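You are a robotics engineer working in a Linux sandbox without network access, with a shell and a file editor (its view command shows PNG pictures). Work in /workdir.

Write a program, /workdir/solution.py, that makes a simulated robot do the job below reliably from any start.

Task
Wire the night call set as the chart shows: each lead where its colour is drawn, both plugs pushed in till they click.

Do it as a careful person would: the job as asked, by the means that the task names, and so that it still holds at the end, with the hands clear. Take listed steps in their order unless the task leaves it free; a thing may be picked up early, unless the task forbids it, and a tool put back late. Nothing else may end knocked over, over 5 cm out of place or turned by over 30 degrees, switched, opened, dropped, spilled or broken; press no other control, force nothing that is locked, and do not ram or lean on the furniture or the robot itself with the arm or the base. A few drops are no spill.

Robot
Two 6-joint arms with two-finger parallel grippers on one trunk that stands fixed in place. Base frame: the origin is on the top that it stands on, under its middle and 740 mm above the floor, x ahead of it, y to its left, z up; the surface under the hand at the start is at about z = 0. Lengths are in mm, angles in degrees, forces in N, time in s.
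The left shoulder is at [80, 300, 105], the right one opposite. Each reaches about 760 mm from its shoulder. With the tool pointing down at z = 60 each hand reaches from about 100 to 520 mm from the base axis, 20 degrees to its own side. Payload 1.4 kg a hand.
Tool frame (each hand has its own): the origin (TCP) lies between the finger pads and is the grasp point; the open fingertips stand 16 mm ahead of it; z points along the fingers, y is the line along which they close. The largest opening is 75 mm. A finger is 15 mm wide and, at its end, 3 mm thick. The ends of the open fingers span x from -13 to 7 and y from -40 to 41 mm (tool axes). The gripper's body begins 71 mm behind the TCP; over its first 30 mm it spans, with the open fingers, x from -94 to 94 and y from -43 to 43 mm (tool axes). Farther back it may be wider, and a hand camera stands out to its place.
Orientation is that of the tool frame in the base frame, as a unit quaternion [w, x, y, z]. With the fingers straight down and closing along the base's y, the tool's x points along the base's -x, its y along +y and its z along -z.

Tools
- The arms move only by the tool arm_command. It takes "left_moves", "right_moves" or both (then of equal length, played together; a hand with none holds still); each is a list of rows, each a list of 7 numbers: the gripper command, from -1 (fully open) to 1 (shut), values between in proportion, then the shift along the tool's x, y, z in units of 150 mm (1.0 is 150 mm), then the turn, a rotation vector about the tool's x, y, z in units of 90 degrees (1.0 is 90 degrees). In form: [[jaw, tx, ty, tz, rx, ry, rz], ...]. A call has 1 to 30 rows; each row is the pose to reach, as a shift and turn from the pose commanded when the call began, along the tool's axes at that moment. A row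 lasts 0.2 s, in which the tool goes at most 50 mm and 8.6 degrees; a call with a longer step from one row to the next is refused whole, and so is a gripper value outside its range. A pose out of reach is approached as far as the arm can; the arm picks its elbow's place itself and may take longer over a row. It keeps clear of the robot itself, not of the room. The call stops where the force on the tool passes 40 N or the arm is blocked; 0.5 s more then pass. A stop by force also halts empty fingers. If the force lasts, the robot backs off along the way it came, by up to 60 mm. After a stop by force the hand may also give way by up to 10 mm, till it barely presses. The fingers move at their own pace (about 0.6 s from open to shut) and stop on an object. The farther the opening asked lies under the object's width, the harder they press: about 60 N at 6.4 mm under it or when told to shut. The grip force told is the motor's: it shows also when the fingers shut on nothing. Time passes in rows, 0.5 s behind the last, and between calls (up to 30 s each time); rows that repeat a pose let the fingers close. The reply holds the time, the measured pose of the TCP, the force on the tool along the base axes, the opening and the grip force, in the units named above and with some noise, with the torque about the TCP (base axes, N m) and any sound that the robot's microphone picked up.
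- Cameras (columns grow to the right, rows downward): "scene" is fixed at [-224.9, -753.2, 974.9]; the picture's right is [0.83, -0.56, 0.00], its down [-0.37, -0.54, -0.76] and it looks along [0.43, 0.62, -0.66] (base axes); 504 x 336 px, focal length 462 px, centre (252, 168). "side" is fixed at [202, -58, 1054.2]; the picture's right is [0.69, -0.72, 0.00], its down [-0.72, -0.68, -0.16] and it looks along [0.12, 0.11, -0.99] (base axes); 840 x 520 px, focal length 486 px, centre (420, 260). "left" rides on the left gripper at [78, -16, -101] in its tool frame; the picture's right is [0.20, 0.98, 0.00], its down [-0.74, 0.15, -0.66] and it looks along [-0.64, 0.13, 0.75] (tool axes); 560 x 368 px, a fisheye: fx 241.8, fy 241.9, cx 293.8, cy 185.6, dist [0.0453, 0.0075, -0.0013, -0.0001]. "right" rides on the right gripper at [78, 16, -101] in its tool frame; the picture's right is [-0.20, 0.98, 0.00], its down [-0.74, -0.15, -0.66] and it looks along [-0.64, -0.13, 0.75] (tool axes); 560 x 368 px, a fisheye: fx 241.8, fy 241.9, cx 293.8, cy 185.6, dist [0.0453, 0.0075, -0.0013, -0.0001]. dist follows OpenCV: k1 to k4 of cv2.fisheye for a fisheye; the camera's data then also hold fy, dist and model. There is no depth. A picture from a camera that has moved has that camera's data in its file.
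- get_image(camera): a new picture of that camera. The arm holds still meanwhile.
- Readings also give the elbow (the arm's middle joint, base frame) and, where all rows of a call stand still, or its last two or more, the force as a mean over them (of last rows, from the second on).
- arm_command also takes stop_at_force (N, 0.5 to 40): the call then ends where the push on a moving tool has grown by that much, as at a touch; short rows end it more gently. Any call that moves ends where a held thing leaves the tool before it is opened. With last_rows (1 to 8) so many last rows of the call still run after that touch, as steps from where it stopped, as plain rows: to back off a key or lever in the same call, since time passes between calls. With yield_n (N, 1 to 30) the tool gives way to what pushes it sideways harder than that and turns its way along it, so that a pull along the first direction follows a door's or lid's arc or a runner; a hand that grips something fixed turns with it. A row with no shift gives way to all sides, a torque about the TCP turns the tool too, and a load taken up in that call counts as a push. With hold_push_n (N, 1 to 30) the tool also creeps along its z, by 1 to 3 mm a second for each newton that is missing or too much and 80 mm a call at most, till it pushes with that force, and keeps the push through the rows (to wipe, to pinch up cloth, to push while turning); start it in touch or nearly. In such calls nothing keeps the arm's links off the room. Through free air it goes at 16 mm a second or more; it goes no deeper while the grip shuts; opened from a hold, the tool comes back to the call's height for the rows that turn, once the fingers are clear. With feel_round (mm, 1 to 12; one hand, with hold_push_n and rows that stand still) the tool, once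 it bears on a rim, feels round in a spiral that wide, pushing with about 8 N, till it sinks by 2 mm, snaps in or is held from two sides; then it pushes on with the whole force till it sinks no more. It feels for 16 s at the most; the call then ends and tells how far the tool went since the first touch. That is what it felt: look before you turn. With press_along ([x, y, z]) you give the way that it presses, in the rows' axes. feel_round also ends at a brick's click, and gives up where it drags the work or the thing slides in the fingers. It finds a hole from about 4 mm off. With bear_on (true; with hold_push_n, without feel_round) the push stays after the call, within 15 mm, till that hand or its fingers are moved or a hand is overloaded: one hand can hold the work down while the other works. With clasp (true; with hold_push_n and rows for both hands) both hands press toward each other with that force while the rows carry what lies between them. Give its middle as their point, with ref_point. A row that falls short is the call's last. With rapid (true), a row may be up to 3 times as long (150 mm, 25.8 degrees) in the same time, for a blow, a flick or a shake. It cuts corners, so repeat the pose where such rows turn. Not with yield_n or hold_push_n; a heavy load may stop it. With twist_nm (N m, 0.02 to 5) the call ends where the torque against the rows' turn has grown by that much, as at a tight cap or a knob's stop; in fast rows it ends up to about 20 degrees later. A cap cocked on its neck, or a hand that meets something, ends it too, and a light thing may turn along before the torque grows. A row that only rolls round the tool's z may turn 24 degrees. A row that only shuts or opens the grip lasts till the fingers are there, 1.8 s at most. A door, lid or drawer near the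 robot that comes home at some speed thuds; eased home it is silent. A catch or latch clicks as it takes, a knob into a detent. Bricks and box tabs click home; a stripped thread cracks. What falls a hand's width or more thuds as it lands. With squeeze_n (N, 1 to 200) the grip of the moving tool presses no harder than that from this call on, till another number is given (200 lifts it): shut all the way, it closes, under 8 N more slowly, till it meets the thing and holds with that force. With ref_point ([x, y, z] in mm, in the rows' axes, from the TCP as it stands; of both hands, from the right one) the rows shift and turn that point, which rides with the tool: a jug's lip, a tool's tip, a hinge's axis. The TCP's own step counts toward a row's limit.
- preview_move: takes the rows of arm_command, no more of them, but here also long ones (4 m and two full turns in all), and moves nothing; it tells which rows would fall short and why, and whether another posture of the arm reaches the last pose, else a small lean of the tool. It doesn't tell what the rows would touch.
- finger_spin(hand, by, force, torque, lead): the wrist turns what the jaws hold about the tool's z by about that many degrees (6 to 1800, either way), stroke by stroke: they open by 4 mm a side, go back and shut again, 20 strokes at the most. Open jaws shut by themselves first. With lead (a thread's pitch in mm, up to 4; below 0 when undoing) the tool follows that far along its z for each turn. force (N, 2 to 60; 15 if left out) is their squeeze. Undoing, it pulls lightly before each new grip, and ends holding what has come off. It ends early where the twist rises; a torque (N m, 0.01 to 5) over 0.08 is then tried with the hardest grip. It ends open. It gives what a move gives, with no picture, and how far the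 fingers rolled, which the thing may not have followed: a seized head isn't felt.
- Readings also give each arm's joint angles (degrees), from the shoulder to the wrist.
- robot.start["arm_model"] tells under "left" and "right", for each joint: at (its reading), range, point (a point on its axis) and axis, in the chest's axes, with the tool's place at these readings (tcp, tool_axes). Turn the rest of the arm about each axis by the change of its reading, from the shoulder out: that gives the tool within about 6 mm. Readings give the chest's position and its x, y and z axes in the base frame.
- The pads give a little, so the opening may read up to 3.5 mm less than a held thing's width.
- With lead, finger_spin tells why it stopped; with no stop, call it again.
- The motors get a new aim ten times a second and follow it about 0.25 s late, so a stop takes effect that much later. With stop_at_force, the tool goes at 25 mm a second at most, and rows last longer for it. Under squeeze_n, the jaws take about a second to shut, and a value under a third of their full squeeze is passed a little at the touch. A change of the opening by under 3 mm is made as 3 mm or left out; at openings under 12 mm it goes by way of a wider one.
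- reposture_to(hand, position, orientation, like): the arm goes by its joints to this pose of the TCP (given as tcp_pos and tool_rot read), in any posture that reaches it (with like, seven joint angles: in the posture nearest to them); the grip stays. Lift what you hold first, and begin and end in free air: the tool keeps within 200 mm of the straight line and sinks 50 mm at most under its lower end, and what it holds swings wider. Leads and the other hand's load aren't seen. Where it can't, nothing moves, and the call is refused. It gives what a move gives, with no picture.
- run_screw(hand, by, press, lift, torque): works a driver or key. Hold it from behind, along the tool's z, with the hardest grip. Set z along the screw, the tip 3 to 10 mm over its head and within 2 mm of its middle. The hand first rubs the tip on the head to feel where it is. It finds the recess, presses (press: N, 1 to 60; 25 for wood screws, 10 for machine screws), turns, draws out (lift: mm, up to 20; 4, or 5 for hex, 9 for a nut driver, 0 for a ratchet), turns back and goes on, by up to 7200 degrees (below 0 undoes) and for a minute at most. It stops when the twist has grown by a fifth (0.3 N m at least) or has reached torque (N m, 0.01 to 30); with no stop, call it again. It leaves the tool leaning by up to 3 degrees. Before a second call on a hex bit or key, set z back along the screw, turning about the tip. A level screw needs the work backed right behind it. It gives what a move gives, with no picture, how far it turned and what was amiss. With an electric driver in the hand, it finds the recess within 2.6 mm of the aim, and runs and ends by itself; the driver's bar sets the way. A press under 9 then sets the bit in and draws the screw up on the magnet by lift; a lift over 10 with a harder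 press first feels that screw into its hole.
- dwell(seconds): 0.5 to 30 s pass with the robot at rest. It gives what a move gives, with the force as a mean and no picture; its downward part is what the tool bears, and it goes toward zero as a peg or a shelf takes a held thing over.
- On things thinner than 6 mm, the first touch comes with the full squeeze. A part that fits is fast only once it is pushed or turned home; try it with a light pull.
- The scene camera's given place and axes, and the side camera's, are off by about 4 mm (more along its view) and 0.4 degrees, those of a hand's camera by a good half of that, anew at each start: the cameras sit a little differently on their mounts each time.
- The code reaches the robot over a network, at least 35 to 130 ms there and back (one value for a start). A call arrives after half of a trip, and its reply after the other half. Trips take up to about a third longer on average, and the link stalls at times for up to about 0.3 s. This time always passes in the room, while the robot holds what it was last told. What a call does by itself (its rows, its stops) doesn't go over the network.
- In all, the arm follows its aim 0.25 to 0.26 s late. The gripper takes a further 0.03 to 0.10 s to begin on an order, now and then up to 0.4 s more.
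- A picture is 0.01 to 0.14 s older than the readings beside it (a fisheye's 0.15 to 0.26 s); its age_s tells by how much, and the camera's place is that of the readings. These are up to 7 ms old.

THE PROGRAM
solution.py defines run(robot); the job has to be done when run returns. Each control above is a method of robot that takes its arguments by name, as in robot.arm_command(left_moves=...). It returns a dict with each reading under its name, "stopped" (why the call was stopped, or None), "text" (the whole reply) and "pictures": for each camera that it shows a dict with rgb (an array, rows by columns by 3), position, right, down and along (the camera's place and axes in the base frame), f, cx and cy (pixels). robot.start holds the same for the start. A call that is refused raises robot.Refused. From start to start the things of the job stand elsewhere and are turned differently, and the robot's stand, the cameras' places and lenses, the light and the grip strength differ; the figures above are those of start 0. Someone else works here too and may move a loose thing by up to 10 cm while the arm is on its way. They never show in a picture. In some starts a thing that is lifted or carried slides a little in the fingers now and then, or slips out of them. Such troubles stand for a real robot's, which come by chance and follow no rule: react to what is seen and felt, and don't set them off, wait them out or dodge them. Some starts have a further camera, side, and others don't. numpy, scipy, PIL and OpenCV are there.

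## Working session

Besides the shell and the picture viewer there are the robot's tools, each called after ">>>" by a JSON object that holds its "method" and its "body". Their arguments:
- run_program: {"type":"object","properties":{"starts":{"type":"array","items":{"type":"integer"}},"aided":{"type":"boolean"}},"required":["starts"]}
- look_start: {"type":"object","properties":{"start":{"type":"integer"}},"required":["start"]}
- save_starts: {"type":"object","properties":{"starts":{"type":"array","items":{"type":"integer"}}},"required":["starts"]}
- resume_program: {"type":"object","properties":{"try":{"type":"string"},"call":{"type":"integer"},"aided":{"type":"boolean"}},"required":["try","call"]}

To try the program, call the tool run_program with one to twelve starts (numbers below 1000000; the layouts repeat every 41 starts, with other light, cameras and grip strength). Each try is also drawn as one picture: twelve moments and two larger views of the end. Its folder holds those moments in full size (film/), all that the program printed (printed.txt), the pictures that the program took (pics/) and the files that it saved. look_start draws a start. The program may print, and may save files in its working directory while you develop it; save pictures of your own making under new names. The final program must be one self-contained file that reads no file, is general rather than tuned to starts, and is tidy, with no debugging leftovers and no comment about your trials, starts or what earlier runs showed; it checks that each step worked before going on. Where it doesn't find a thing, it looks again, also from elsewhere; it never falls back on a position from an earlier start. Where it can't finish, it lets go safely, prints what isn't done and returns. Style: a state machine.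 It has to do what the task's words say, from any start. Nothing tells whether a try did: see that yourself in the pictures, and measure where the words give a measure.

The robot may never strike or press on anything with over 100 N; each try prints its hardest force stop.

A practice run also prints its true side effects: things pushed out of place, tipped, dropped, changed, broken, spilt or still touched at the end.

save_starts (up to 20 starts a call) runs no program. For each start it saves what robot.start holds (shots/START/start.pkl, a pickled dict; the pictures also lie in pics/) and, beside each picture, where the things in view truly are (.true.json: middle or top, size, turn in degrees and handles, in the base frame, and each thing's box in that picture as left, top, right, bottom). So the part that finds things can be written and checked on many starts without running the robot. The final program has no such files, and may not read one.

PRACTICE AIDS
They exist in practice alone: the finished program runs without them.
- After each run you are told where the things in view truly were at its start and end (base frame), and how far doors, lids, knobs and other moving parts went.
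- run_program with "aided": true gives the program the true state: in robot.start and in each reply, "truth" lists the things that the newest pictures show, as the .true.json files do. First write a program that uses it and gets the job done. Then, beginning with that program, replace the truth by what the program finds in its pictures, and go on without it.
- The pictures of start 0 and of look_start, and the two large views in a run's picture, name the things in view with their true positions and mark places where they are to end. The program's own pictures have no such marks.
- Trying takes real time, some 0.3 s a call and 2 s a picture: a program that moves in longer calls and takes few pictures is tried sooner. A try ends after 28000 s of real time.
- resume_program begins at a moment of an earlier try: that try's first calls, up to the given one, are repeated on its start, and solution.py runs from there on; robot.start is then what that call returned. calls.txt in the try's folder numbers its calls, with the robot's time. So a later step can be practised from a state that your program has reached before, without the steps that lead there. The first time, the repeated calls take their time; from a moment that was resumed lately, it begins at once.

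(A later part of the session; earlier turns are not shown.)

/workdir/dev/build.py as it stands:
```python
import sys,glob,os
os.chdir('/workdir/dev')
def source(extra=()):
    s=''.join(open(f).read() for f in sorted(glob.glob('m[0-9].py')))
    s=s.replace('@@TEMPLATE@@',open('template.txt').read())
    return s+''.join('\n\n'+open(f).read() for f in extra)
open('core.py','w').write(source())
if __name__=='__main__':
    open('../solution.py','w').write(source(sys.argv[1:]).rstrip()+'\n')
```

```bash
cd /workdir/dev; cat m2*.py m3*.py
```

```text
# ---------------------------------------------------------------------------------------------------- pictures

# One finger (tool axes, y outward from its pad) and the gripper's body, as the corners of convex shapes.
FINGER = np.array([[6, 0, 16], [6, 3, 16], [-6, 0, 16], [-6, 3, 16], [7, 0, -66], [7, 26, -40], [7, 24, -66],
                   [-45, 0, -28], [-45, 12, -30], [-70, 0, -45], [-70, 24, -66]], float)
FINGERTIP = np.array([[6, 0, 16], [6, 2.4, 16], [-6.3, 0, 16], [-6.3, 2.4, 16], [6.4, 0, -10], [6.4, 7, -10],
                      [-25, 0, -10], [-25, 7.8, -10]])
BODY = np.array([[x, y, z] for x in (-94, 10) for y in (-46, 46) for z in (-130, -62)], float)


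def camera_pose(picture):
    axes = np.stack([picture["right"], picture["down"], picture["along"]], axis=1)
    return pose(nearest_rotation(axes), picture["position"])


class View:
    """A picture of a hand's fisheye camera.  Calibration.locate gives it its pose."""

    def __init__(self, picture, hand, angles, opening):
        self.hand, self.angles, self.opening = hand, angles, opening
        self.rgb = np.asarray(picture["rgb"]).astype(np.float32)
        self.gray = self.rgb.mean(axis=2)
        self.focal = np.array([picture["f"], picture["fy"]])
        self.centre = np.array([picture["cx"], picture["cy"]])
        self.distortion = np.r_[np.asarray(picture["dist"])[::-1], 1.0]
        self.camera = self.mount = self.free = self.lit = None
        self.marks = 0

    def pixels(self, points, camera=None):
        local = apply(inverse(self.camera if camera is None else camera), points)
        radius = np.hypot(local[..., 0], local[..., 1]) + 1e-9
        angle = np.arctan2(radius, local[..., 2])
        bent = angle * np.polyval(self.distortion, np.minimum(angle, 1.6) ** 2)
        return self.centre + self.focal * local[..., :2] * (bent / radius)[..., None]

    def tool(self):
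        return self.camera @ inverse(self.mount)

    def rays(self, pixels):
        """Unit directions through pixels."""
        flat = (np.asarray(pixels, float) - self.centre) / self.focal
        bent = np.linalg.norm(flat, axis=-1) + 1e-9
        angle = bent
        for _ in range(6):
            angle = bent / np.polyval(self.distortion, angle ** 2)
        local = np.concatenate([flat * (np.sin(angle) / bent)[..., None], np.cos(angle)[..., None]], axis=-1)
        return local @ self.camera[:3, :3].T

    def on_level(self, pixels, height):
        rays = self.rays(pixels)
        return self.camera[:3, 3] + rays * ((height - self.camera[2, 3]) / np.minimum(rays[..., 2:], -1e-3))

    @staticmethod
    def sample(image, pixels):
        return cv2.remap(image, np.asarray(pixels, np.float32), None, cv2.INTER_LINEAR)

    def shape_mask(self, corners, camera=None):
        """The pixels that a convex shape covers."""
        share = np.linspace(0, 1, 5)[:, None, None, None]
        points = (corners[:, None] * share + corners[None] * (1 - share)).reshape(-1, 3)
        mask = np.zeros(self.gray.shape, np.uint8)
        outline = cv2.convexHull(np.round(self.pixels(points, camera) * 8).astype(np.int32))
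        return cv2.fillConvexPoly(mask, outline, 1, shift=3)

    def finger(self, shape, side):
        return (shape + [0, self.opening / 2, 0]) * [1, side, 1]

    def fingertips(self, mount):
        """Points of the two open fingers (tool axes) and the pixels that show them, where these stand out clearly."""
        points, pixels = [], []
        for side in (1, -1):
            point = self.finger(np.array([6.0, 1.5, 12]), side)
            expected = self.pixels(point, mount)
            column, row = np.round(expected).astype(int)
            outline = (self.pixels(self.finger(FINGERTIP, side), mount) - [column - 12, row - 12]) * 8 + 3.5
            shape = cv2.fillConvexPoly(np.full((200, 200), 255, np.uint8), cv2.convexHull(np.round(outline).astype(np.int32)), 0)
            shape = cv2.GaussianBlur(cv2.resize(shape, (25, 25), interpolation=cv2.INTER_AREA).astype(np.float32), (0, 0), 0.8)
            seen = self.gray[row - 24:row + 25, column - 24:column + 25]
            score = cv2.matchTemplate(seen, shape, cv2.TM_CCOEFF_NORMED)
            j, i = np.add(np.unravel_index(score[1:-1, 1:-1].argmax(), (23, 23)), 1)
            if score[j, i] > 0.94:
                points.append(point)
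                pixels.append(expected + [i - 12 + parabola_peak(*score[j, i - 1:i + 2]),
                                          j - 12 + parabola_peak(*score[j - 1:j + 2, i])])
        return np.array(points), np.array(pixels)

    def set_mount(self, mount):
        """Given the camera's pose on the tool, mark the pixels that show neither the gripper nor the lens's rim."""
        self.mount = mount
        rows, columns = np.indices(self.gray.shape)
        self.lit = np.hypot(columns - self.centre[0], rows - self.centre[1]) < 282
        hidden = self.shape_mask(BODY, mount)
        for side in (1, -1):
            hidden |= self.shape_mask(self.finger(FINGER, side), mount)
        self.gripper = hidden > 0
        self.free = (self.lit & (cv2.dilate(hidden, np.ones((7, 7), np.uint8)) == 0)).astype(np.float32)


def parabola_peak(before, at, after):
    return 0.5 * (before - after) / min(before - 2 * at + after, -1e-9)


class Fronts:
    """Finds the print on the units' fronts in a picture."""
    SCALE = 2
    BANDS = ((2, 15), (16, 29), (28, 48))

    def __init__(self):
        cells = np.frombuffer(zlib.decompress(base64.b64decode(PRINT)), np.uint8).reshape(PRINT_SHAPE)
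        self.coarse = cv2.GaussianBlur(1 - cells.astype(np.float32) / 7, (0, 0), 1.0)
        rows, columns = np.indices((PRINT_SHAPE[0] * self.SCALE, PRINT_SHAPE[1] * self.SCALE), np.float32) / self.SCALE
        fine = cv2.remap(1 - cells.astype(np.float32) / 7, columns, rows, cv2.INTER_CUBIC, None, cv2.BORDER_REPLICATE)
        self.fine = cv2.GaussianBlur(fine, (0, 0), 0.5 * self.SCALE)
        self.patches = []
        for top, bottom in self.BANDS:
            inked = np.flatnonzero(cells[top + 2:bottom - 1].max(axis=0) > 1)
            for run in np.split(inked, np.flatnonzero(np.diff(inked) > 5) + 1):
                cuts = np.linspace(run[0] - 2, run[-1] + 2, 2 + (run[-1] - run[0]) // 23).round().astype(int)
                self.patches += [(top, bottom, left, right) for left, right in zip(cuts, cuts[1:])]

    @staticmethod
    def point(row, column):
        row, column = np.broadcast_arrays(row, column)
        return np.stack([0.0 * row, PRINT_CORNER[0] - column, PRINT_CORNER[1] - row], axis=-1)

    def match(self, view, camera, reach):
        """Points of the fronts and the pixels that show them, each within reach (mm) of where camera puts it."""
        points, pixels, scale = [], [], self.SCALE
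        for top, bottom, left, right in self.patches:
            middle = self.point((top + bottom) / 2, (left + right) / 2)
            probe = view.pixels(middle + [[0, 0, 0], [0, 1, 0], [0, 0, 1]], camera)
            if np.linalg.svd(probe[1:] - probe[0])[1][1] < 0.42 or middle[0] < camera[0, 3]:
                continue
            rows = np.arange((top - reach) * scale, (bottom + reach) * scale + 1) / scale
            columns = np.arange((left - reach) * scale, (right + reach) * scale + 1) / scale
            grid = view.pixels(self.point(rows[:, None], columns[None]), camera)
            free = view.sample(view.free, grid)
            if free.mean() < 0.4:
                continue
            patch = self.fine[top * scale:bottom * scale + 1, left * scale:right * scale + 1]
            seen = cv2.GaussianBlur(view.sample(view.gray, grid), (0, 0), 0.4 * scale)
            score = cv2.matchTemplate(seen, patch, cv2.TM_CCOEFF_NORMED)
            j, i = np.unravel_index(score.argmax(), score.shape)
            inside = 0 < j < score.shape[0] - 1 and 0 < i < score.shape[1] - 1
            if not inside or score[j, i] < 0.7 or free[j:j + patch.shape[0], i:i + patch.shape[1]].min() < 0.5:
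                continue
            down = (j + parabola_peak(*score[j - 1:j + 2, i])) / scale - reach
            across = (i + parabola_peak(*score[j, i - 1:i + 2])) / scale - reach
            points.append(middle)
            pixels.append(view.pixels(middle - [0, across, down], camera))
        return np.array(points).reshape(-1, 3), np.array(pixels).reshape(-1, 2)

    def guesses(self, view, camera):
        """Matches like those of match, for when the set's place isn't known yet: the likeliest places of its units."""
        found = []
        for distance in range(-70, 71, 14):
            ys, zs = camera[1, 3] + np.arange(300, -300, -1.0), np.arange(130, -20, -1.0)
            plane = np.stack(np.broadcast_arrays(float(distance), ys[None], zs[:, None]), axis=-1)
            grid = view.pixels(plane, camera)
            seen = cv2.GaussianBlur(view.sample(view.gray, grid), (0, 0), 1.0)
            for middle in (315, 210, 96, 8, -105, -210, -315):
                left = PRINT_CORNER[0] - middle - 38
                score = cv2.matchTemplate(seen, self.coarse[:, left:left + 77], cv2.TM_CCOEFF_NORMED)
                j, i = np.unravel_index(score.argmax(), score.shape)
                rows, columns = np.array([8, 8, 38, 38]), np.array([8, 68, 8, 68])
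                found.append((score[j, i], self.point(rows, left + columns), grid[j + rows, i + columns]))
        return [guess[1:] for guess in sorted(found, key=lambda guess: -guess[0])[:12]]


class Calibration:
    """A Kalman filter for the place of the set and for what the arms' readings are off by.

    Its state: the set's pose in the base frame, and for each arm its joints' offsets, their play, and the shift of
    the camera on its mount.  Every picture that shows the units' fronts corrects it.
    """
    PLAY = np.array([0.2, 0.15, 0.15, 0.25, 0.15, 0.15])
    PIXEL_NOISE = 0.25

    def __init__(self, start, chains):
        self.chains, self.fronts = chains, Fronts()
        self.state = np.r_[480.0, np.zeros(41)]
        arm = np.r_[1.5, 1.5, 1.5, 2.5, 2.5, 2.5, self.PLAY, 2.0, 2.0, 2.0, 0.25, 0.25, 0.25]
        self.spread = np.diag(np.r_[80, 200, 0.5, 0.1, 0.1, 10, arm, arm] ** 2)
        self.nominal = {hand: inverse(chains[hand].tool) @ camera_pose(start["pictures"][hand]) for hand in HANDS}
        self.last_angles = {hand: chains[hand].home for hand in HANDS}

    @staticmethod
    def part(hand, name):
        first = 6 + 18 * HANDS.index(hand) + {"offset": 0, "play": 6, "mount": 12}[name]
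        return slice(first, first + 6)

    def set_pose(self):
        """The set's frame in the base frame."""
        return from_twist(self.state[:6])

    def error(self, hand):
        return self.state[self.part(hand, "offset")] + self.state[self.part(hand, "play")]

    def mount(self, hand):
        return self.nominal[hand] @ from_twist(self.state[self.part(hand, "mount")])

    def tool(self, hand, angles):
        """Where the tool truly is at these readings."""
        return inverse(self.set_pose()) @ self.chains[hand].tool_at(angles + self.error(hand))

    def angles_for(self, hand, goal, seed):
        """The readings at which the tool truly is at goal, or None."""
        angles = self.chains[hand].solve(self.set_pose() @ goal, seed + self.error(hand))
        return None if angles is None else angles - self.error(hand)

    def camera(self, view):
        return self.tool(view.hand, view.angles) @ self.mount(view.hand)

    def correct(self, predict, measured, noise, columns):
        """An iterated, robust Kalman step.  Returns the state's new spread and each measurement's miss."""
        before, jacobian = self.state.copy(), np.zeros((measured.size, self.state.size))
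        for step in range(7):
            predicted = predict()
            if step in (0, 1, 3):
                for column in columns:
                    self.state[column] += 1e-3
                    jacobian[:, column] = (predict() - predicted).ravel() / 1e-3
                    self.state[column] -= 1e-3
            miss = np.linalg.norm(measured - predicted, axis=1)
            scale = max(1.5 * noise, 1.5 * np.median(miss))
            variance = np.repeat(noise ** 2 * (1 + (miss / scale) ** 2) ** 2, measured.shape[1])
            gain = np.linalg.solve(jacobian @ self.spread @ jacobian.T + np.diag(variance), jacobian @ self.spread).T
            self.state = before + gain @ ((measured - predicted).ravel() + jacobian @ (self.state - before))
        spread = self.spread - gain @ jacobian @ self.spread
        return (spread + spread.T) / 2, np.linalg.norm(measured - predict(), axis=1)

    def fit(self, view, points, pixels, noise):
        first = self.part(view.hand, "offset").start
        return self.correct(lambda: view.pixels(points, self.camera(view)), pixels, noise,
                            [*range(6), *range(first, first + 18)])

    def learn_mount(self, view):
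        """Correct the camera's place on the hand by where it sees the open fingers."""
        points, pixels = view.fingertips(self.mount(view.hand))
        if len(points):
            part = self.part(view.hand, "mount")
            self.spread, _ = self.correct(lambda: view.pixels(points, self.mount(view.hand)), pixels, 0.4,
                                          range(part.start, part.stop))

    def loosen(self, hand, angles):
        """The play of a joint is taken up anew as it moves."""
        keep = np.ones(self.state.size)
        part = self.part(hand, "play")
        keep[part] = 0.9 * np.exp(-np.abs(angles - self.last_angles[hand]) / 3)
        self.state *= keep
        self.spread *= np.outer(keep, keep)
        self.spread[part, part] += np.diag((1 - keep[part] ** 2) * self.PLAY ** 2)
        self.last_angles[hand] = angles

    def track(self, view, reaches):
        """Correct the state by matches sought within each of the reaches in turn.  Returns how many fit, and the spread."""
        before = self.state.copy()
        for reach in reaches:
            points, pixels = self.fronts.match(view, self.camera(view), reach)
            if len(points) < 4:
                return 0, None
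            self.state = before.copy()
            spread, miss = self.fit(view, points, pixels, self.PIXEL_NOISE)
        return int((miss < 0.8).sum()), spread

    def locate(self, view, search=False):
        """Give the view its pose, and learn from it.  With search, the set is sought in the whole picture."""
        if view.opening > 74:
            self.learn_mount(view)
        view.set_mount(self.mount(view.hand))
        self.loosen(view.hand, view.angles)
        before, spread = self.state.copy(), self.spread
        best = (0, before, spread)
        for guess in self.fronts.guesses(view, self.camera(view)) if search else [None]:
            self.state = before.copy()
            if guess is not None:
                self.fit(view, *guess, 1.5)
            count, new_spread = self.track(view, (7, 4, 2) if search else (5, 2))
            if count > best[0] and count >= (10 if search else 5):
                best = (count, self.state.copy(), new_spread)
        view.marks, self.state, self.spread = best
        view.camera, view.mount = self.camera(view), self.mount(view.hand)
        return view.marks > 0


# ---------------------------------------------------------------------------------------------------- the plugs

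class Kind:
    """A lead's colour (as shares of the table's red, green and blue) and the shape of its plugs.

    A plug's frame has its origin in the middle of the grip and its x along the pin.
    """

    def __init__(self, tint, radius, half, pin, pin_radius):
        self.tint, self.radius, self.half, self.pin, self.pin_radius = np.array(tint), radius, half, pin, pin_radius
        self.tip = half + pin
        self.grip = self.rings((-half, radius - 0.3), (half, radius - 0.3))
        self.boot = self.rings((-half - 9.5, 2.8), (-half, 3.6))

    @staticmethod
    def rings(*sections):
        angles = np.linspace(0, 2 * np.pi, 24, endpoint=False)
        return np.concatenate([np.c_[np.full(24, x), r * np.cos(angles), r * np.sin(angles)] for x, r in sections])


KINDS = {"black": Kind((0.24, 0.25, 0.30), 6.0, 15, 9, 2.75),
         "blue": Kind((0.29, 0.57, 1.42), 7.5, 15, 30, 3.2),
         "green": Kind((0.32, 0.82, 0.56), 6.2, 16, 11, 1.6),
         "red": Kind((1.09, 0.41, 0.46), 7.5, 15, 30, 3.2),
         "yellow": Kind((1.24, 1.26, 0.36), 6.2, 16, 11, 1.6)}
DIRECTIONS = np.stack([np.cos(np.arange(64) * np.pi / 32), np.sin(np.arange(64) * np.pi / 32)])


def plug_pose(position, yaw, pitch=0.0):
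    return pose(Rotation.from_euler("ZY", [yaw, -pitch], degrees=True).as_matrix(), position)


def yaw_of(frame):
    return np.degrees(np.arctan2(frame[1, 0], frame[0, 0]))


def wood_colour(view):
    """The table's colour in this picture."""
    pixels = np.stack(np.indices(view.gray.shape)[::-1], axis=-1)[::4, ::4]
    spots = view.on_level(pixels, 0)
    near = np.linalg.norm(spots - view.camera[:3, 3], axis=-1) < 420
    table = near & (spots[..., 0] < -15) & (spots[..., 0] > -420) & (view.free[::4, ::4] > 0)
    return np.median(view.rgb[::4, ::4][table], axis=0)


def colour_shares(view, wood):
    """For each colour, how much of each pixel it covers, from 0 (bare wood) to 1."""
    relative = cv2.GaussianBlur(view.rgb, (0, 0), 0.6) / wood.astype(np.float32)
    shares, misfits = {}, {}
    for colour, kind in KINDS.items():
        if colour != "black":
            basis = np.stack([kind.tint, np.ones(3)]).astype(np.float32)
            amounts = relative @ np.linalg.pinv(basis)
            total = np.maximum(amounts.sum(axis=2), 0.3)
            shares[colour] = np.clip(amounts[..., 0] / total, 0, 1)
            misfits[colour] = np.linalg.norm(relative - np.maximum(amounts, [0, -1]) @ basis, axis=2) / total
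    least = np.min(list(misfits.values()), axis=0)
    for colour in shares:
        shares[colour] *= (misfits[colour] <= least) & (misfits[colour] < 0.25)
    brightest = (relative * np.float32([1, 0.9, 0.65])).max(axis=2)
    around = cv2.blur(cv2.morphologyEx(relative[..., 0], cv2.MORPH_CLOSE, np.ones((31, 31), np.uint8)), (15, 15))
    around = np.clip(around, 0.6, 1.3)
    shares["black"] = np.clip((0.75 * around - brightest) / (0.75 * around - 0.27), 0, 1)
    for colour in ("blue", "green", "red"):
        shares[colour] *= np.clip((brightest - 0.22) / 0.15, 0, 1)
        shares["black"] *= np.clip(2 - 3 * shares[colour], 0, 1)
    return shares


def outside(view, frame, rings, pixels, camera=None):
    """How far the pixels lie outside the outline of a convex part of a plug."""
    return (pixels @ DIRECTIONS - (view.pixels(apply(frame, rings), camera) @ DIRECTIONS).max(axis=0)).max(axis=1)


def coverage(view, kind, frame, pixels, camera=None, softness=0.7):
    distance = np.minimum(outside(view, frame, kind.grip, pixels, camera), outside(view, frame, kind.boot, pixels, camera))
    return 1 / (1 + np.exp(np.clip(distance / softness, -30, 30)))


def pixels_around(view, kind, frame, usable, margin, camera=None):
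    """The usable pixels on and near a plug's outline, but for those where its cord leaves."""
    outline = view.pixels(apply(frame, np.r_[kind.grip, kind.boot]), camera)
    low = np.maximum(outline.min(axis=0) - margin, 0).astype(int)
    high = np.maximum(outline.max(axis=0) + margin + 1, 0).astype(int)
    pixels = np.argwhere(usable[low[1]:high[1], low[0]:high[0]] > 0)[:, ::-1] + low
    cord = kind.rings((-kind.half - 11, 5), (-kind.half - 25, 9))
    near = np.minimum(outside(view, frame, kind.grip, pixels, camera), outside(view, frame, kind.boot, pixels, camera)) < margin
    return pixels[near & (outside(view, frame, cord, pixels, camera) > 0)]


class Sighting:
    """A plug that lies on the table, as one picture shows it."""

    def __init__(self, colour, frame, fit, cord, distance, whole):
        self.colour, self.frame, self.fit, self.cord, self.distance, self.whole = colour, frame, fit, cord, distance, whole
        self.position, self.yaw = frame[:3, 3], yaw_of(frame)
        self.merit = fit + 0.2 * cord - distance / 2000


def cord_behind(view, kind, frame, share):
    """How plainly a cord leaves the plug's rear end, from 0 to 1."""
    turns, lengths = np.radians(np.arange(-40, 41, 4))[:, None], np.arange(3, 19, 2.0)
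    points = np.stack(np.broadcast_arrays(-kind.half - 8 - lengths * np.cos(turns), lengths * np.sin(turns), -1.0), axis=-1)
    return min(1.0, 1.5 * view.sample(share, view.pixels(apply(frame, points))).mean(axis=1).max())


def fit_lying(view, colour, share, position, yaw):
    """Fit a plug that lies on the table to the pixels of its colour."""
    kind = KINDS[colour]
    distance = np.linalg.norm(position - view.camera[:3, 3])
    values = np.r_[position[:2], yaw]

    def frame(values):
        return plug_pose([values[0], values[1], kind.radius], values[2])

    for margin, softness in ((5, 1.0), (2.5, 0.5)):
        pixels = pixels_around(view, kind, frame(values), view.free, max(3, margin * view.focal[0] / distance))
        if len(pixels) < 40:
            return None
        pixels = pixels[::1 + len(pixels) // 900]
        seen = share[pixels[:, 1], pixels[:, 0]]
        start = values
        values = start + least_squares(lambda step: coverage(view, kind, frame(start + step), pixels, None, softness) - seen,
                                       np.zeros(3), loss="soft_l1", f_scale=0.4, x_scale=[1, 1, 4], xtol=0.01, max_nfev=10).x
    drawn = coverage(view, kind, frame(values), pixels, None, 0.5)
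    fit = 1 - ((drawn - seen) ** 2).sum() / max((drawn ** 2).sum(), 1)
    whole = view.sample(view.free, view.pixels(apply(frame(values), np.r_[kind.grip, kind.boot]))[None]).mean() > 0.93
    return Sighting(colour, frame(values), fit, cord_behind(view, kind, frame(values), share), distance, whole)


def distinct(sightings):
    """The best sighting of each plug, the best of all first."""
    kept = []
    for sighting in sorted(sightings, key=lambda sighting: -sighting.merit):
        if not any(other.colour == sighting.colour and np.linalg.norm(other.position - sighting.position) < 14 for other in kept):
            kept.append(sighting)
    return kept


class Tabletop:
    """What one picture shows of the table."""

    def __init__(self, view):
        self.view = view
        self.shares = colour_shares(view, wood_colour(view))

    def plugs(self, colours, near=None, within=None):
        """The plugs of these colours that lie on the table, or on it within some distance of a point."""
        view, found = self.view, []
        spots = view.on_level(np.stack(np.indices(view.gray.shape)[::-1], axis=-1), 6.5)
        distances = np.linalg.norm(spots - view.camera[:3, 3], axis=-1)
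        table = (view.free > 0) & (spots[..., 0] < -8) & (distances < 420)
        if near is not None:
            table &= np.linalg.norm(spots - near, axis=-1) < within
        for colour in colours:
            covered = ((self.shares[colour] > 0.5) & table).astype(np.uint8)
            thickness = (cv2.distanceTransform(covered, cv2.DIST_L2, 5) - 0.3) * distances / view.focal[0]
            count, labels = cv2.connectedComponents((thickness > 0.62 * KINDS[colour].radius).astype(np.uint8))
            for label in range(1, count):
                core = spots[labels == label]
                if len(core) < 4 or thickness[labels == label].max() > 14:
                    continue
                middle = core.mean(axis=0)
                axis = np.linalg.svd((core - middle)[:, :2], full_matrices=False)[2][0]
                yaw = np.degrees(np.arctan2(axis[1], axis[0]))
                fits = [fit_lying(view, colour, self.shares[colour], middle + 1.5 * heading(turn), turn) for turn in (yaw, yaw + 180)]
                found += [fit for fit in fits if fit and fit.fit > 0.65 and fit.whole]
        return distinct(found)

    def cords(self, points, colours):
        """How much of a lead of these colours is seen at each point, and how far off it is seen (infinite if hidden)."""
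        pixels = self.view.pixels(points.reshape(-1, points.shape[-2], 3))
        seen = self.view.sample(np.max([self.shares[colour] for colour in colours], axis=0), pixels)
        distance = np.linalg.norm(points - self.view.camera[:3, 3], axis=-1)
        visible = self.view.sample(self.view.free, pixels).reshape(distance.shape) > 0.9
        return np.clip(2.5 * seen.reshape(distance.shape) - 0.75, 0, 1), np.where(visible, distance, np.inf)


def cords_at(tabletops, points, colours):
    """How much of a lead of these colours lies at each point, by the picture that shows it from nearest."""
    amounts, distances = np.array([tabletop.cords(points, colours) for tabletop in tabletops]).swapaxes(0, 1)
    nearest = np.take_along_axis(amounts, distances.argmin(axis=0)[None], axis=0)[0]
    return np.where(np.isfinite(distances.min(axis=0)), nearest, 0.1)
```

```bash
cd /workdir/dev; cat m4*.py m5*.py
```

```text
# ---------------------------------------------------------------------------------------------------- moving

class Rig:
    """Moves the arms in the set's frame and takes their pictures.

    The joints are soft and stick: a joint that turns trails its aim by its friction, around a sag that depends on
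    the posture and is learnt from the readings.  A push bends each joint by its torque.  All this is added to the aim.
    """
    FRICTION = np.array([0.3, 0.6, 0.75, 0.5, 0.45, 0.35])
    STIFFNESS = np.array([80.0, 80, 80, 10, 10, 10])

    def __init__(self, robot):
        self.robot, self.reading = robot, robot.start
        self.chains = {hand: Chain(robot.start, hand) for hand in HANDS}
        self.calibration = Calibration(robot.start, self.chains)
        self.angles = {hand: self.chains[hand].home.copy() for hand in HANDS}
        self.aim = {hand: self.chains[hand].home.copy() for hand in HANDS}
        self.sag = {hand: np.zeros(6) for hand in HANDS}
        self.jaw = {hand: 75.0 for hand in HANDS}
        self.clicked = False

    def take(self, reading):
        self.reading = reading
        self.clicked |= any(line.startswith("heard") and ("snap" in line or "click" in line)
                            for line in reading["text"].splitlines())
        for hand, chain in self.chains.items():
            w, x, y, z = reading[hand + "_tool_rot"]
            tool = pose(Rotation.from_quat([x, y, z, w]).as_matrix(), reading[hand + "_tcp_pos"])
            joints = np.array(reading[hand + "_joint angles"])[Chain.JOINTS]
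            solved = chain.solve(tool, joints)
            self.angles[hand] = joints if solved is None else solved

    def tool(self, hand):
        return self.calibration.tool(hand, self.angles[hand])

    def opening(self, hand):
        return self.reading[hand + "_grip_width"]

    def reach(self, hand, goal, spare=5):
        """The readings at a pose, or None if a joint would come within spare degrees of its limit."""
        chain = self.chains[hand]
        in_base = self.calibration.set_pose() @ goal
        swing = np.degrees(np.arctan2(*(in_base[:2, 3] - chain.points[0, :2])[::-1]))
        roll = np.clip(wrapped(yaw_of(in_base) + 180 - swing), -110, 110)
        seed = np.array([swing * chain.axes[0, 2], 15, 110, 35, 90, roll * chain.axes[5, 2]])
        angles = self.calibration.angles_for(hand, goal, seed)
        return angles if angles is not None and chain.margin(angles) > spare else None

    def rows(self, hand, aims):
        """Rows through the aims, with more of them where a step would be too long."""
        chain, kept, previous = self.chains[hand], [], self.aim[hand]
        for aim in aims:
            aim = np.clip(aim, chain.limits[:, 0] + 0.2, chain.limits[:, 1] - 0.2)
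            step = to_twist(inverse(chain.tool_at(previous)) @ chain.tool_at(aim))
            count = int(max(np.linalg.norm(step[:3]) / 46, np.linalg.norm(step[3:]) / 7.8)) + 1
            kept += list(np.linspace(previous, aim, count + 1)[1:])
            previous = aim
        return kept

    def send(self, aims, rest=0, **options):
        """Play the joint aims (a list for each hand), with rest rows at the end."""
        aims = {hand: self.rows(hand, path) for hand, path in aims.items()}
        count = max(len(path) for path in aims.values()) + rest
        for first in range(0, count, 30):
            moves, last = {}, {}
            for hand, path in aims.items():
                part = (path + [path[-1]] * count)[first:min(first + 30, count)]
                origin = inverse(self.chains[hand].tool_at(self.aim[hand]))
                steps = [to_twist(origin @ self.chains[hand].tool_at(angles)) / [150, 150, 150, 90, 90, 90] for angles in part]
                moves[hand + "_moves"] = [[1 - 2 * self.jaw[hand] / 75, *map(float, step)] for step in steps]
                last[hand] = part[-1]
            self.take(self.robot.arm_command(**moves, **options))
            if self.reading["stopped"]:
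                for hand in aims:
                    self.aim[hand] = self.angles[hand] + self.sag[hand]
                raise Trouble(self.reading["stopped"])
            self.aim.update(last)

    def plan(self, hand, goals, pace):
        """The readings along straight lines through the goals, at about pace mm a row."""
        angles, here, path = self.angles[hand], self.tool(hand), []
        for goal in goals:
            shift, turn = goal[:3, 3] - here[:3, 3], to_twist(inverse(here) @ goal)[3:]
            rows = int(max(np.linalg.norm(shift) / pace, np.linalg.norm(turn) / 6.5)) + 1
            shares = np.arange(1, rows + 1) / rows
            for share in np.r_[shares[:-1], 1 - 0.3 / rows, 1] if goal is goals[-1] else shares:
                between = shifted(here @ from_twist(np.r_[0, 0, 0, turn * share]), shift * share)
                angles = self.calibration.angles_for(hand, between, angles)
                if angles is None or self.chains[hand].margin(angles) < -3:
                    raise Trouble("the way is out of reach")
                path.append(angles)
            here = goal
        return path

    def aims_along(self, hand, path):
        """The aims that make the joints follow a path, and the way that each joint turns last."""
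        way, previous, aims = np.zeros(6), self.angles[hand], []
        lead = np.clip(self.aim[hand] - self.angles[hand] - self.sag[hand], -self.FRICTION, self.FRICTION)
        for angles in path:
            turning = np.abs(angles - previous) > 0.1
            way = np.where(turning, np.sign(angles - previous), way)
            previous = np.where(turning, angles, previous)
            lead = np.where(turning, 0.8 * way * self.FRICTION, lead)
            aims.append(angles + self.sag[hand] + lead)
        return aims, way

    def move(self, goals, pace=45, rest=0, touching=False):
        """Move each hand along straight lines through its goals."""
        plans = {hand: self.aims_along(hand, self.plan(hand, poses, pace)) for hand, poses in goals.items()}
        self.send({hand: aims for hand, (aims, _) in plans.items()}, rest)
        for hand, (_, way) in plans.items():
            lead = self.aim[hand] - self.angles[hand] - self.sag[hand]
            friction = np.where(way != 0, 0.8 * way * self.FRICTION, np.clip(lead, -self.FRICTION, self.FRICTION))
            self.sag[hand] += 0 if touching else 0.6 * (lead - friction)

    def settle(self, hand, start, goal):
        """Go from start to the nearby goal so that every joint arrives from one side, which ends repeatably."""
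        first, last = (self.plan(hand, [place], 1000)[-1] + self.sag[hand] for place in (start, goal))
        way = np.where(last - first < -0.15, -1, 1)
        lead = way * self.FRICTION
        self.send({hand: [first - lead, first - lead - 0.5 * way, first, first + lead]
                   + [first + (last - first) * share + lead for share in (0.4, 0.7, 0.9, 1)]})

    def trim(self, hand, goal):
        """Correct the sag by how far the hand has come to rest from its goal."""
        self.sag[hand] += 0.8 * (self.plan(hand, [goal], 1000)[-1] - self.angles[hand])

    def pushing(self, hand, goal, point, force):
        """The aim that keeps the tool at goal while a point of it pushes with a force."""
        angles = self.plan(hand, [goal], 1000)[-1]
        levers = np.degrees(self.chains[hand].jacobian(angles + self.calibration.error(hand), point)[:3]) / 1000
        return angles + self.sag[hand] + np.degrees(levers.T @ self.calibration.set_pose()[:3, :3] @ force / self.STIFFNESS)

    def set_jaw(self, hand, opening):
        self.jaw[hand] = opening
        self.send({hand: [self.aim[hand]]}, rest=1)

    def look(self, hand, search=False, learn=True):
        """A picture with its pose.  Without learn it leaves the calibration alone, as for an arm that is bent by a push."""
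        picture = self.robot.get_image(camera=hand)["pictures"][hand]
        angles = self.chains[hand].solve(camera_pose(picture) @ inverse(self.calibration.nominal[hand]), self.angles[hand])
        view = View(picture, hand, self.angles[hand] if angles is None else angles, self.opening(hand))
        (self.calibration if learn else copy.deepcopy(self.calibration)).locate(view, search)
        return view


# ---------------------------------------------------------------------------------------------------- planning

TILT = 34
CORNER = np.array([6.0, 0, 16])
CAMERA_CASE = np.array([[x, y, z] for x in (62, 96) for y in (-34, 0, 34) for z in (-118, -84)], float)


def grid(xs, ys, zs):
    return np.stack(np.meshgrid(xs, ys, zs, indexing="ij"), axis=-1).reshape(-1, 3).astype(float)


def fingers_at(point, yaw, tilt=TILT):
    """The hand's pose that has the lowest corner of its fingers at a point."""
    tool = hand_pose(point, yaw, tilt)
    return shifted(tool, -tool[:3, :3] @ CORNER)


def grip_of(plug, height=0.0):
    """The hand's pose for gripping a plug that lies on the table, with the fingers' ends at a height."""
    return fingers_at([*apply(plug, [-6, 0, 0])[:2], height], yaw_of(plug))


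def usual_hold(kind):
    """A plug's pose in the hand that has gripped it as planned."""
    plug = plug_pose([0, 0, kind.radius], 0)
    return inverse(grip_of(plug)) @ plug


def facing(socket, kind, held, offset):
    """The hand's pose that has the held plug's tip at an offset from a socket's mouth."""
    return plug_pose(np.add([-kind.tip, SOCKET_Y[socket], SOCKET_Z], offset), 0) @ inverse(held)


def raised(tool, height):
    return shifted(tool, [0, 0, max(0, height - tool[2, 3])])


def hand_fits(tool, opening, filled):
    """Whether the hand can come down to this pose past the units and the plugs in the filled sockets."""
    share = np.linspace(0, 1, 9)[:, None, None, None]
    finger = (FINGER[:, None] * share + FINGER[None] * (1 - share)).reshape(-1, 3) + [0, opening / 2, 0]
    x, y, z = apply(tool, np.r_[finger, finger * [1, -1, 1], BODY, CAMERA_CASE]).T
    top = np.select([x > 6, x > -3, x > -14], [120, 85, 17], -10) * (np.abs(y) < 375)
    for socket in filled:
        top = np.maximum(top, 53 * ((x > -52) & (np.abs(y - SOCKET_Y[socket]) < 11)))
    return not np.any((top > 0) & (z < top))


def in_the_way(tabletops, plug):
    """The area (square mm) of other leads where the fingers have to go to grip a plug."""
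    kind = KINDS[plug.colour]
    side = grid(np.arange(-14, 8), np.arange(0, kind.radius + 9), [4 - kind.radius])
    points = apply(plug.frame, np.r_[side, side * [1, -1, 1]])
    return cords_at(tabletops, points, [colour for colour in KINDS if colour != plug.colour]).sum()


class Errand:
    """One plug's way: which hand takes it, and the socket that it goes to or else the pose to lay it down in."""

    def __init__(self, plug, hand, socket=None, spot=None):
        self.plug, self.hand, self.socket, self.spot = plug, hand, socket, spot
        self.kind = KINDS[plug.colour]


class Planner:
    """Chooses what to do next with the plugs that lie on the table."""

    def __init__(self, rig, wiring, filled, tabletops, plugs):
        self.rig, self.wiring, self.filled, self.tabletops, self.plugs = rig, wiring, filled, tabletops, plugs

    def sockets(self, colour, filled):
        return [socket for socket, wanted in enumerate(self.wiring) if wanted == colour and (socket in self.filled) == filled]

    def can_grip(self, hand, frame):
        tool = grip_of(frame)
        return hand_fits(tool, 30, self.filled) and all(self.rig.reach(hand, raised(tool, z), 10) is not None for z in (0, 90))

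    def can_plug(self, hand, colour, socket):
        kind = KINDS[colour]
        return self.rig.reach(hand, facing(socket, kind, usual_hold(kind), [kind.pin, 0, 0]), 30) is not None

    def shuts_in(self, socket, plug):
        """Whether a plug in this socket would keep the hand from one of the other plugs."""
        return any(hand_fits(grip_of(other.frame), 30, self.filled) and not hand_fits(grip_of(other.frame), 30, [socket])
                   for other in self.plugs if other is not plug)

    def free_spot(self, plug, hand, next_hands):
        """A clear place where this hand can lay the plug down and one of the next hands can take it up."""
        others = [colour for colour in KINDS if colour != plug.colour]
        places = grid(np.arange(-260, -89, 12), np.arange(-400, 401, 12), [KINDS[plug.colour].radius])
        for socket in self.sockets(plug.colour, True):
            places = places[np.linalg.norm(places - [-40, SOCKET_Y[socket], 0], axis=1) < 320]
        around = grid(np.arange(-36, 40, 3), np.arange(-24, 25, 3), [-3])
        costs = cords_at(self.tabletops, places[:, None] + around, others) @ np.exp(-(around[:, :2] ** 2).sum(axis=1) / 30 ** 2)
        costs += np.linalg.norm(places - plug.position, axis=1) / 100
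        costs += np.abs(self.rig.calibration.set_pose()[1, 3] + places[:, 1]) / 50 * (hand not in next_hands)
        for other in self.plugs:
            costs += 50 * (np.linalg.norm(places - other.position, axis=1) < 35)
        for place in places[np.argsort(costs)[:300]]:
            spot = plug_pose(place, 0)
            if self.can_grip(hand, spot) and any(self.can_grip(other, spot) for other in next_hands):
                return spot
        return None

    def errands(self):
        """Each possible errand with its cost; the spot of one that ends on the table is still to be found."""
        for plug in self.plugs:
            cost = min(in_the_way(self.tabletops, plug), 60) - 8 * len(self.sockets(plug.colour, True))
            cost += ["yellow", "blue", "black", "red", "green"].index(plug.colour)
            for hand in HANDS:
                if self.can_grip(hand, plug.frame):
                    for socket in self.sockets(plug.colour, False):
                        way = abs(plug.position[1] - SOCKET_Y[socket]) / 1000
                        if self.can_plug(hand, plug.colour, socket):
                            yield cost + way + 30 * self.shuts_in(socket, plug), plug, hand, socket, True
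                        else:
                            yield cost + way + 2, plug, hand, socket, False

    def choose(self):
        for _, plug, hand, socket, direct in sorted(self.errands(), key=lambda errand: errand[0]):
            if direct:
                return Errand(plug, hand, socket)
            spot = self.free_spot(plug, hand, [other for other in HANDS if self.can_plug(other, plug.colour, socket)])
            if spot is not None:
                return Errand(plug, hand, spot=spot)
        return None
```

```bash
cd /workdir/dev; cat m6*.py dbg.py off.py view.py
```

```text
# ---------------------------------------------------------------------------------------------------- the job

class Job:
    """The state machine.  Each state is a method that does one step, checks it and returns the next state."""
    PECKS = [(0, 0), (0, 0), (0, 2.5), (0, -2.5), (2.5, 0), (-2.5, 0), (0, 5), (0, -5)]

    def __init__(self, robot):
        self.rig = Rig(robot)
        self.wiring = ["black", "blue", "blue", "black", "green", "red", "red", "green", "yellow", "yellow"]
        self.filled = set()
        self.tabletops, self.plugs = [], []
        self.errand = self.held = None
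        self.pecks = self.troubles = self.rounds = 0

    def run(self, state=None):
        state = state or self.find_set
        while state:
            try:
                state = state()
            except Trouble as trouble:
                print("trouble in %s: %s" % (state.__name__, trouble))
                self.troubles += 1
                state = self.recover if self.troubles < 6 else None

    def open_colours(self):
        return sorted({colour for socket, colour in enumerate(self.wiring) if socket not in self.filled})

    def lookout(self, y):
        """A pose from which the hand's camera sees the table around y."""
        return hand_pose([265 - self.rig.calibration.set_pose()[0, 3], y, 150], 0, -3)

    def parked(self, hand):
        return self.lookout((370 if hand == "left" else -370) - self.rig.calibration.set_pose()[1, 3])

    def way_to(self, hand, goal, height=95):
        """Up, across and down to a goal."""
        return [raised(self.rig.tool(hand), height), raised(goal, height), goal]

    def tip(self, tool):
        """Where the held plug's tip is from its socket's mouth."""
        return apply(tool @ self.held, [self.errand.kind.tip, 0, 0]) - [0, SOCKET_Y[self.errand.socket], SOCKET_Z]

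    def facing(self, depth):
        return facing(self.errand.socket, self.errand.kind, self.held, [depth, *self.PECKS[self.pecks]])

    def find_set(self):
        rig = self.rig
        views = [View(rig.robot.start["pictures"][hand], hand, rig.angles[hand], rig.opening(hand)) for hand in HANDS]
        if not any([rig.calibration.locate(view, True) for view in views]):
            raise Trouble("the set isn't seen")
        return self.survey

    def survey(self):
        rig, self.tabletops = self.rig, []
        stops = [(290, -95), (95, -290)]
        if self.errand and self.errand.hand == "left":
            stops.reverse()
        rig.jaw = {hand: 75.0 if self.errand is None else 24.0 for hand in HANDS}
        for stop in stops:
            rig.move({hand: self.way_to(hand, self.lookout(y)) for hand, y in zip(HANDS, stop)}, rest=1)
            self.tabletops += [Tabletop(rig.look(hand, search=self.errand is None)) for hand in HANDS]
        seen = distinct([plug for tabletop in self.tabletops for plug in tabletop.plugs(self.open_colours())])
        self.plugs = []
        for colour in self.open_colours():
            missing = sum(wanted == colour and socket not in self.filled for socket, wanted in enumerate(self.wiring))
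            self.plugs += [plug for plug in seen if plug.colour == colour][:missing]
        return self.choose

    def choose(self):
        self.rounds += 1
        if len(self.filled) == len(self.wiring) or self.rounds > 20:
            return None
        errand = Planner(self.rig, self.wiring, self.filled, self.tabletops, self.plugs).choose()
        if errand is None:
            raise Trouble("no plug can be reached")
        self.errand = errand
        return self.approach

    def approach(self):
        rig, errand = self.rig, self.errand
        hand, other = errand.hand, HANDS[errand.hand == "left"]
        rig.jaw[hand] = 2 * errand.kind.radius + 12
        for _ in range(3):
            rig.move({hand: self.way_to(hand, grip_of(errand.plug.frame, 52)), other: [self.parked(other)]}, rest=1)
            tabletop = Tabletop(rig.look(hand))
            seen = tabletop.plugs([errand.plug.colour], errand.plug.position, 45)
            if not seen:
                raise Trouble("the plug isn't where it was")
            before, errand.plug = errand.plug, min(seen, key=lambda plug: np.linalg.norm(plug.position - errand.plug.position))
            self.blocked = in_the_way([tabletop], errand.plug)
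            if np.linalg.norm(errand.plug.position - before.position) < 12 and abs(wrapped(errand.plug.yaw - before.yaw)) < 20:
                return self.grip
        raise Trouble("the plug isn't seen plainly")

    def grip(self):
        rig, errand, hand = self.rig, self.errand, self.errand.hand
        rig.move({hand: [grip_of(errand.plug.frame, 14)]}, pace=20)
        rig.move({hand: [grip_of(errand.plug.frame, -0.5)]}, pace=6, touching=True)
        rig.look(hand)
        rig.set_jaw(hand, 0)
        if abs(rig.opening(hand) - (2 * errand.kind.radius - 1.7)) > 1.5:
            raise Trouble("the fingers have shut on %.1f mm" % rig.opening(hand))
        held = inverse(rig.look(hand).tool()) @ errand.plug.frame
        pitch = np.degrees(np.arctan2(held[2, 0], held[0, 0]))
        self.held = pose(Rotation.from_euler("y", -pitch, degrees=True).as_matrix(), held[:3, 3] * [1, 0, 1])
        self.pecks = 0
        return self.carry if errand.spot is None else self.lay_down

    def carry(self):
        rig, hand = self.rig, self.errand.hand
        rig.move({hand: self.way_to(hand, raised(self.facing(-22), 80), 80)[:-1] + [self.facing(-14)]}, pace=28, rest=1)
        rig.look(hand)
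        return self.align

    def align(self):
        rig, hand = self.rig, self.errand.hand
        for _ in range(4):
            goal = self.facing(-4)
            rig.settle(hand, self.facing(-12), goal)
            view = rig.look(hand)
            if np.linalg.norm((self.tip(view.tool()) - self.tip(goal))[1:]) < 0.9:
                break
            rig.trim(hand, goal)
        return self.push

    def lean(self, depth, force, lead=0, rows=3):
        rig, hand = self.rig, self.errand.hand
        aim = rig.pushing(hand, self.facing(depth), apply(self.held, [self.errand.kind.tip, 0, 0]), [force, 0, 0]) + lead
        rig.send({hand: np.linspace(rig.aim[hand], aim, rows + 1)[1:]})

    def push(self):
        rig, hand = self.rig, self.errand.hand
        lead = rig.aim[hand] - rig.angles[hand] - rig.sag[hand]
        rig.clicked = False
        self.lean(-1, 1, lead)
        self.lean(0, 7, lead, 5)
        if self.tip(rig.look(hand, learn=False).tool())[0] < 0.3 and not rig.clicked:
            self.lean(-3, 0)
            self.pecks += 1
            if self.pecks == len(self.PECKS):
                self.pecks = 0
                rig.move({hand: [self.facing(-14)]}, pace=10, touching=True)
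                raise Trouble("the plug doesn't find its socket")
            return self.align
        force, depth = 7, 0
        while not rig.clicked and force < 23:
            before, depth = depth, self.tip(rig.tool(hand))[0] - 0.17 * force
            force += 0 if depth - before > 4 else 2
            self.lean(min(depth + 2, self.errand.kind.pin), force, rows=2)
        self.lean(self.tip(rig.tool(hand))[0] - 0.17 * force, 0)
        if not rig.clicked:
            raise Trouble("the plug doesn't click")
        self.filled.add(self.errand.socket)
        return self.release

    def release(self):
        rig, hand = self.rig, self.errand.hand
        rig.set_jaw(hand, 2 * self.errand.kind.radius + 12)
        self.held = None
        rig.move({hand: [shifted(rig.tool(hand), [-8, 0, 35])]}, pace=15, touching=True)
        rig.look(hand)
        return self.survey

    def lay_down(self):
        rig, hand = self.rig, self.errand.hand
        goal = self.errand.spot @ inverse(self.held)
        rig.move({hand: self.way_to(hand, shifted(goal, [0, 0, 12]), 70)}, pace=28)
        rig.move({hand: [goal]}, pace=6, touching=True)
        return self.release

    def recover(self):
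        rig = self.rig
        if self.errand:
            rig.set_jaw(self.errand.hand, 26)
            self.held = None
        return self.survey


def run(robot):
    Job(robot).run()
import pickle, time, os, traceback
np.set_printoptions(precision=1, suppress=True, linewidth=220)
class Spy:
    def __init__(s, robot):
        s.robot, s.start, s.Refused, s.log = robot, robot.start, robot.Refused, [('start', {}, robot.start, {})]
        s.job = None; s.state = ''; s.first = 0
    def __getattr__(s, name):
        if name.startswith('__'): raise AttributeError(name)
        def call(**kw):
            r = getattr(s.robot, name)(**kw); s.log.append((name, kw, r, dict(state=s.state, n=s.first+len(s.log)))); return r
        return call
def truth(r, colour):
    return [(t['centre'], t['yaw']+90, t['tilt']-90) for t in r.get('truth', []) if t['name'] == colour + ' plug']
def snapshot(job):
    rig = {k: v for k, v in job.rig.__dict__.items() if k not in ('robot', 'chains', 'calibration', 'look')}
    cal = {k: v for k, v in job.rig.calibration.__dict__.items() if k in ('state', 'spread', 'last_angles')}
    return copy.deepcopy(dict(rig=rig, cal=cal, filled=job.filled, wiring=job.wiring, hand=job.errand and job.errand.hand))
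def trace(job, spy):
    rig = job.rig; spy.snaps = {}
    def wrap(name):
        f = getattr(job, name)
        def g():
            spy.state = name; n = spy.first + len(spy.log) - 1; t = time.process_time()
            if name == 'survey': spy.snaps[n] = snapshot(job)
            try: return f()
            finally:
                e = job.errand; txt = ''
                if name == 'survey': txt = ' '.join('%s(%d,%d,%d f%.2f)' % (p.colour[:3], *p.position[:2], p.yaw, p.fit) for p in job.plugs) + ' marks ' + str([t_.view.marks for t_ in job.tabletops])
                if name == 'choose' and e: txt = '%s %s(%d,%d,%d) way %.0f -> %s' % (e.hand, e.plug.colour, *e.plug.position[:2], e.plug.yaw, in_the_way(job.tabletops, e.plug), e.socket if e.spot is None else e.spot[:2,3])
                if name == 'approach': txt = '%s yaw %.1f fit %.2f cord %.2f way %.0f' % (e.plug.position[:2], e.plug.yaw, e.plug.fit, e.plug.cord, getattr(job,'blocked',-1))
                if name == 'grip' and job.held is not None: txt = 'held %s w %.1f corner z %.1f' % (to_twist(inverse(usual_hold(e.kind)) @ job.held), rig.opening(e.hand), apply(rig.tool(e.hand), CORNER)[2])
                print('#%d t%.0f cpu%.1f %s: %s' % (n, rig.reading['clock'], time.process_time()-t, name, txt))
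        g.__name__ = name
        setattr(job, name, g)
    for name, f in list(Job.__dict__.items()):
        if callable(f) and name in STATES: wrap(name)
    look0, lean0 = rig.look, job.lean
    def look(hand, **kw):
        v = look0(hand, **kw); e = job.errand
        spy.log[-1][3].update(hand=hand, camera=v.camera, mount=v.mount, opening=v.opening, angles=v.angles, marks=v.marks, held=job.held, colour=e and e.plug.colour, socket=e and e.socket, plug=e and e.plug.frame, set=rig.calibration.set_pose())
        if spy.state in ('carry', 'align', 'push') and job.held is not None and e.socket is not None:
            print('     look %s marks %d tip %s turn %s' % (spy.state, v.marks, job.tip(v.tool()), to_twist(v.tool() @ job.held)[3:]), [t for t in truth(spy.log[-1][2], e.plug.colour) if t[0][2] > 20])
        return v
    def lean(depth, force, *a, **kw):
        try: lean0(depth, force, *a, **kw)
        finally: print('     lean %.1f %.0f -> tip %s pitch %.1f F %s %s' % (depth, force, job.tip(rig.tool(job.errand.hand)), to_twist(rig.tool(job.errand.hand) @ job.held)[4], rig.reading[job.errand.hand+'_ft_force'], 'CLICK' if rig.clicked else ''))
    rig.look, job.lean = look, lean
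STATES = 'find_set read_chart survey search choose approach grip lift comb tow carry align push release lay_down recover check finish give_up'.split()
def run(robot):
    spy = Spy(robot); snap = None
    if 'RESUME' in globals():
        L = pickle.load(open('/workdir/runs/%s/log.pkl' % RESUME[0], 'rb')); spy.start = L['log'][0][2]; snap = L['snaps'][RESUME[1]]; spy.first = RESUME[1]; spy.log = [L['log'][0]]
    job = Job(spy); trace(job, spy)
    if snap:
        job.rig.__dict__.update(snap['rig']); job.rig.calibration.__dict__.update(snap['cal']); job.filled, job.wiring = snap['filled'], snap['wiring']
        if snap['hand']: job.errand = Errand(Sighting('red', np.eye(4), 0, 0, 0, 0), snap['hand'])
    try: job.run(job.survey if snap else None)
    except Exception: traceback.print_exc()
    finally:
        print('FILLED', sorted(job.filled), 'troubles', job.troubles, 'rounds', job.rounds)
        pickle.dump(dict(log=spy.log, snaps=spy.snaps), open('log.pkl', 'wb'))
import build; from core import *; from view import load, sheet
np.set_printoptions(precision=2, suppress=True, linewidth=220)
def views(L, states=None):
    for name,kw,r,m in L['log']:
        if name=='get_image' and 'camera' in m and (states is None or m['state'] in states):
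            v=View(r['pictures'][m['hand']], m['hand'], m['angles'], m['opening']); v.set_mount(m['mount']); v.camera=m['camera']; v.marks=m['marks']
            yield v,m,r
def bgr(v, gain=1.0): return np.ascontiguousarray(np.clip(v.rgb[:,:,::-1]*gain,0,255).astype(np.uint8))
def flip(im): return np.ascontiguousarray(im[::-1,::-1])
def text(im, s): cv2.putText(im,s,(4,16),0,0.5,(255,255,255),1,cv2.LINE_AA); return im
def crop_held(v, held, colour, Z=5, half=(34,46), gain=1.4, extra=()):
    k=KINDS[colour]; c=np.round(v.pixels(np.array([-4.,0,16]), v.mount)).astype(int)
    x0,y0=c[0]-half[0],c[1]-half[1]
    im=cv2.resize(bgr(v,gain)[y0:y0+2*half[1],x0:x0+2*half[0]],None,fx=Z,fy=Z,interpolation=cv2.INTER_CUBIC)
    for H,col in ((held,(255,255,255)),)+tuple(extra):
      if H is not None:
        for rings in (k.grip,k.boot,k.rings((k.half,k.pin_radius),(k.tip,k.pin_radius))):
            cv2.polylines(im,[cv2.convexHull(((v.pixels(apply(H,rings),v.mount)+.5-[x0,y0])*Z).astype(np.int32))],True,col,1)
    return flip(im)
import pickle, cv2, numpy as np, sys
def load(run):
    return pickle.load(open(f'/workdir/runs/{run}/log.pkl','rb'))
def up(e):
    im=e[2]['rgb'][:,:,::-1]
    return np.ascontiguousarray(im[::-1,::-1] if e[1] in('left','right') else im)
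def sheet(ims,cols,out='/tmp/a.png',f=1):
    h=max(i.shape[0] for i in ims); w=max(i.shape[1] for i in ims)
    rows=(len(ims)+cols-1)//cols
    S=np.zeros((rows*h,cols*w,3),np.uint8)
    for k,i in enumerate(ims):
        S[k//cols*h:k//cols*h+i.shape[0],k%cols*w:k%cols*w+i.shape[1]]=i
    if f!=1: S=cv2.resize(S,None,fx=f,fy=f,interpolation=cv2.INTER_CUBIC if f>1 else cv2.INTER_AREA)
    cv2.imwrite(out,S)
```

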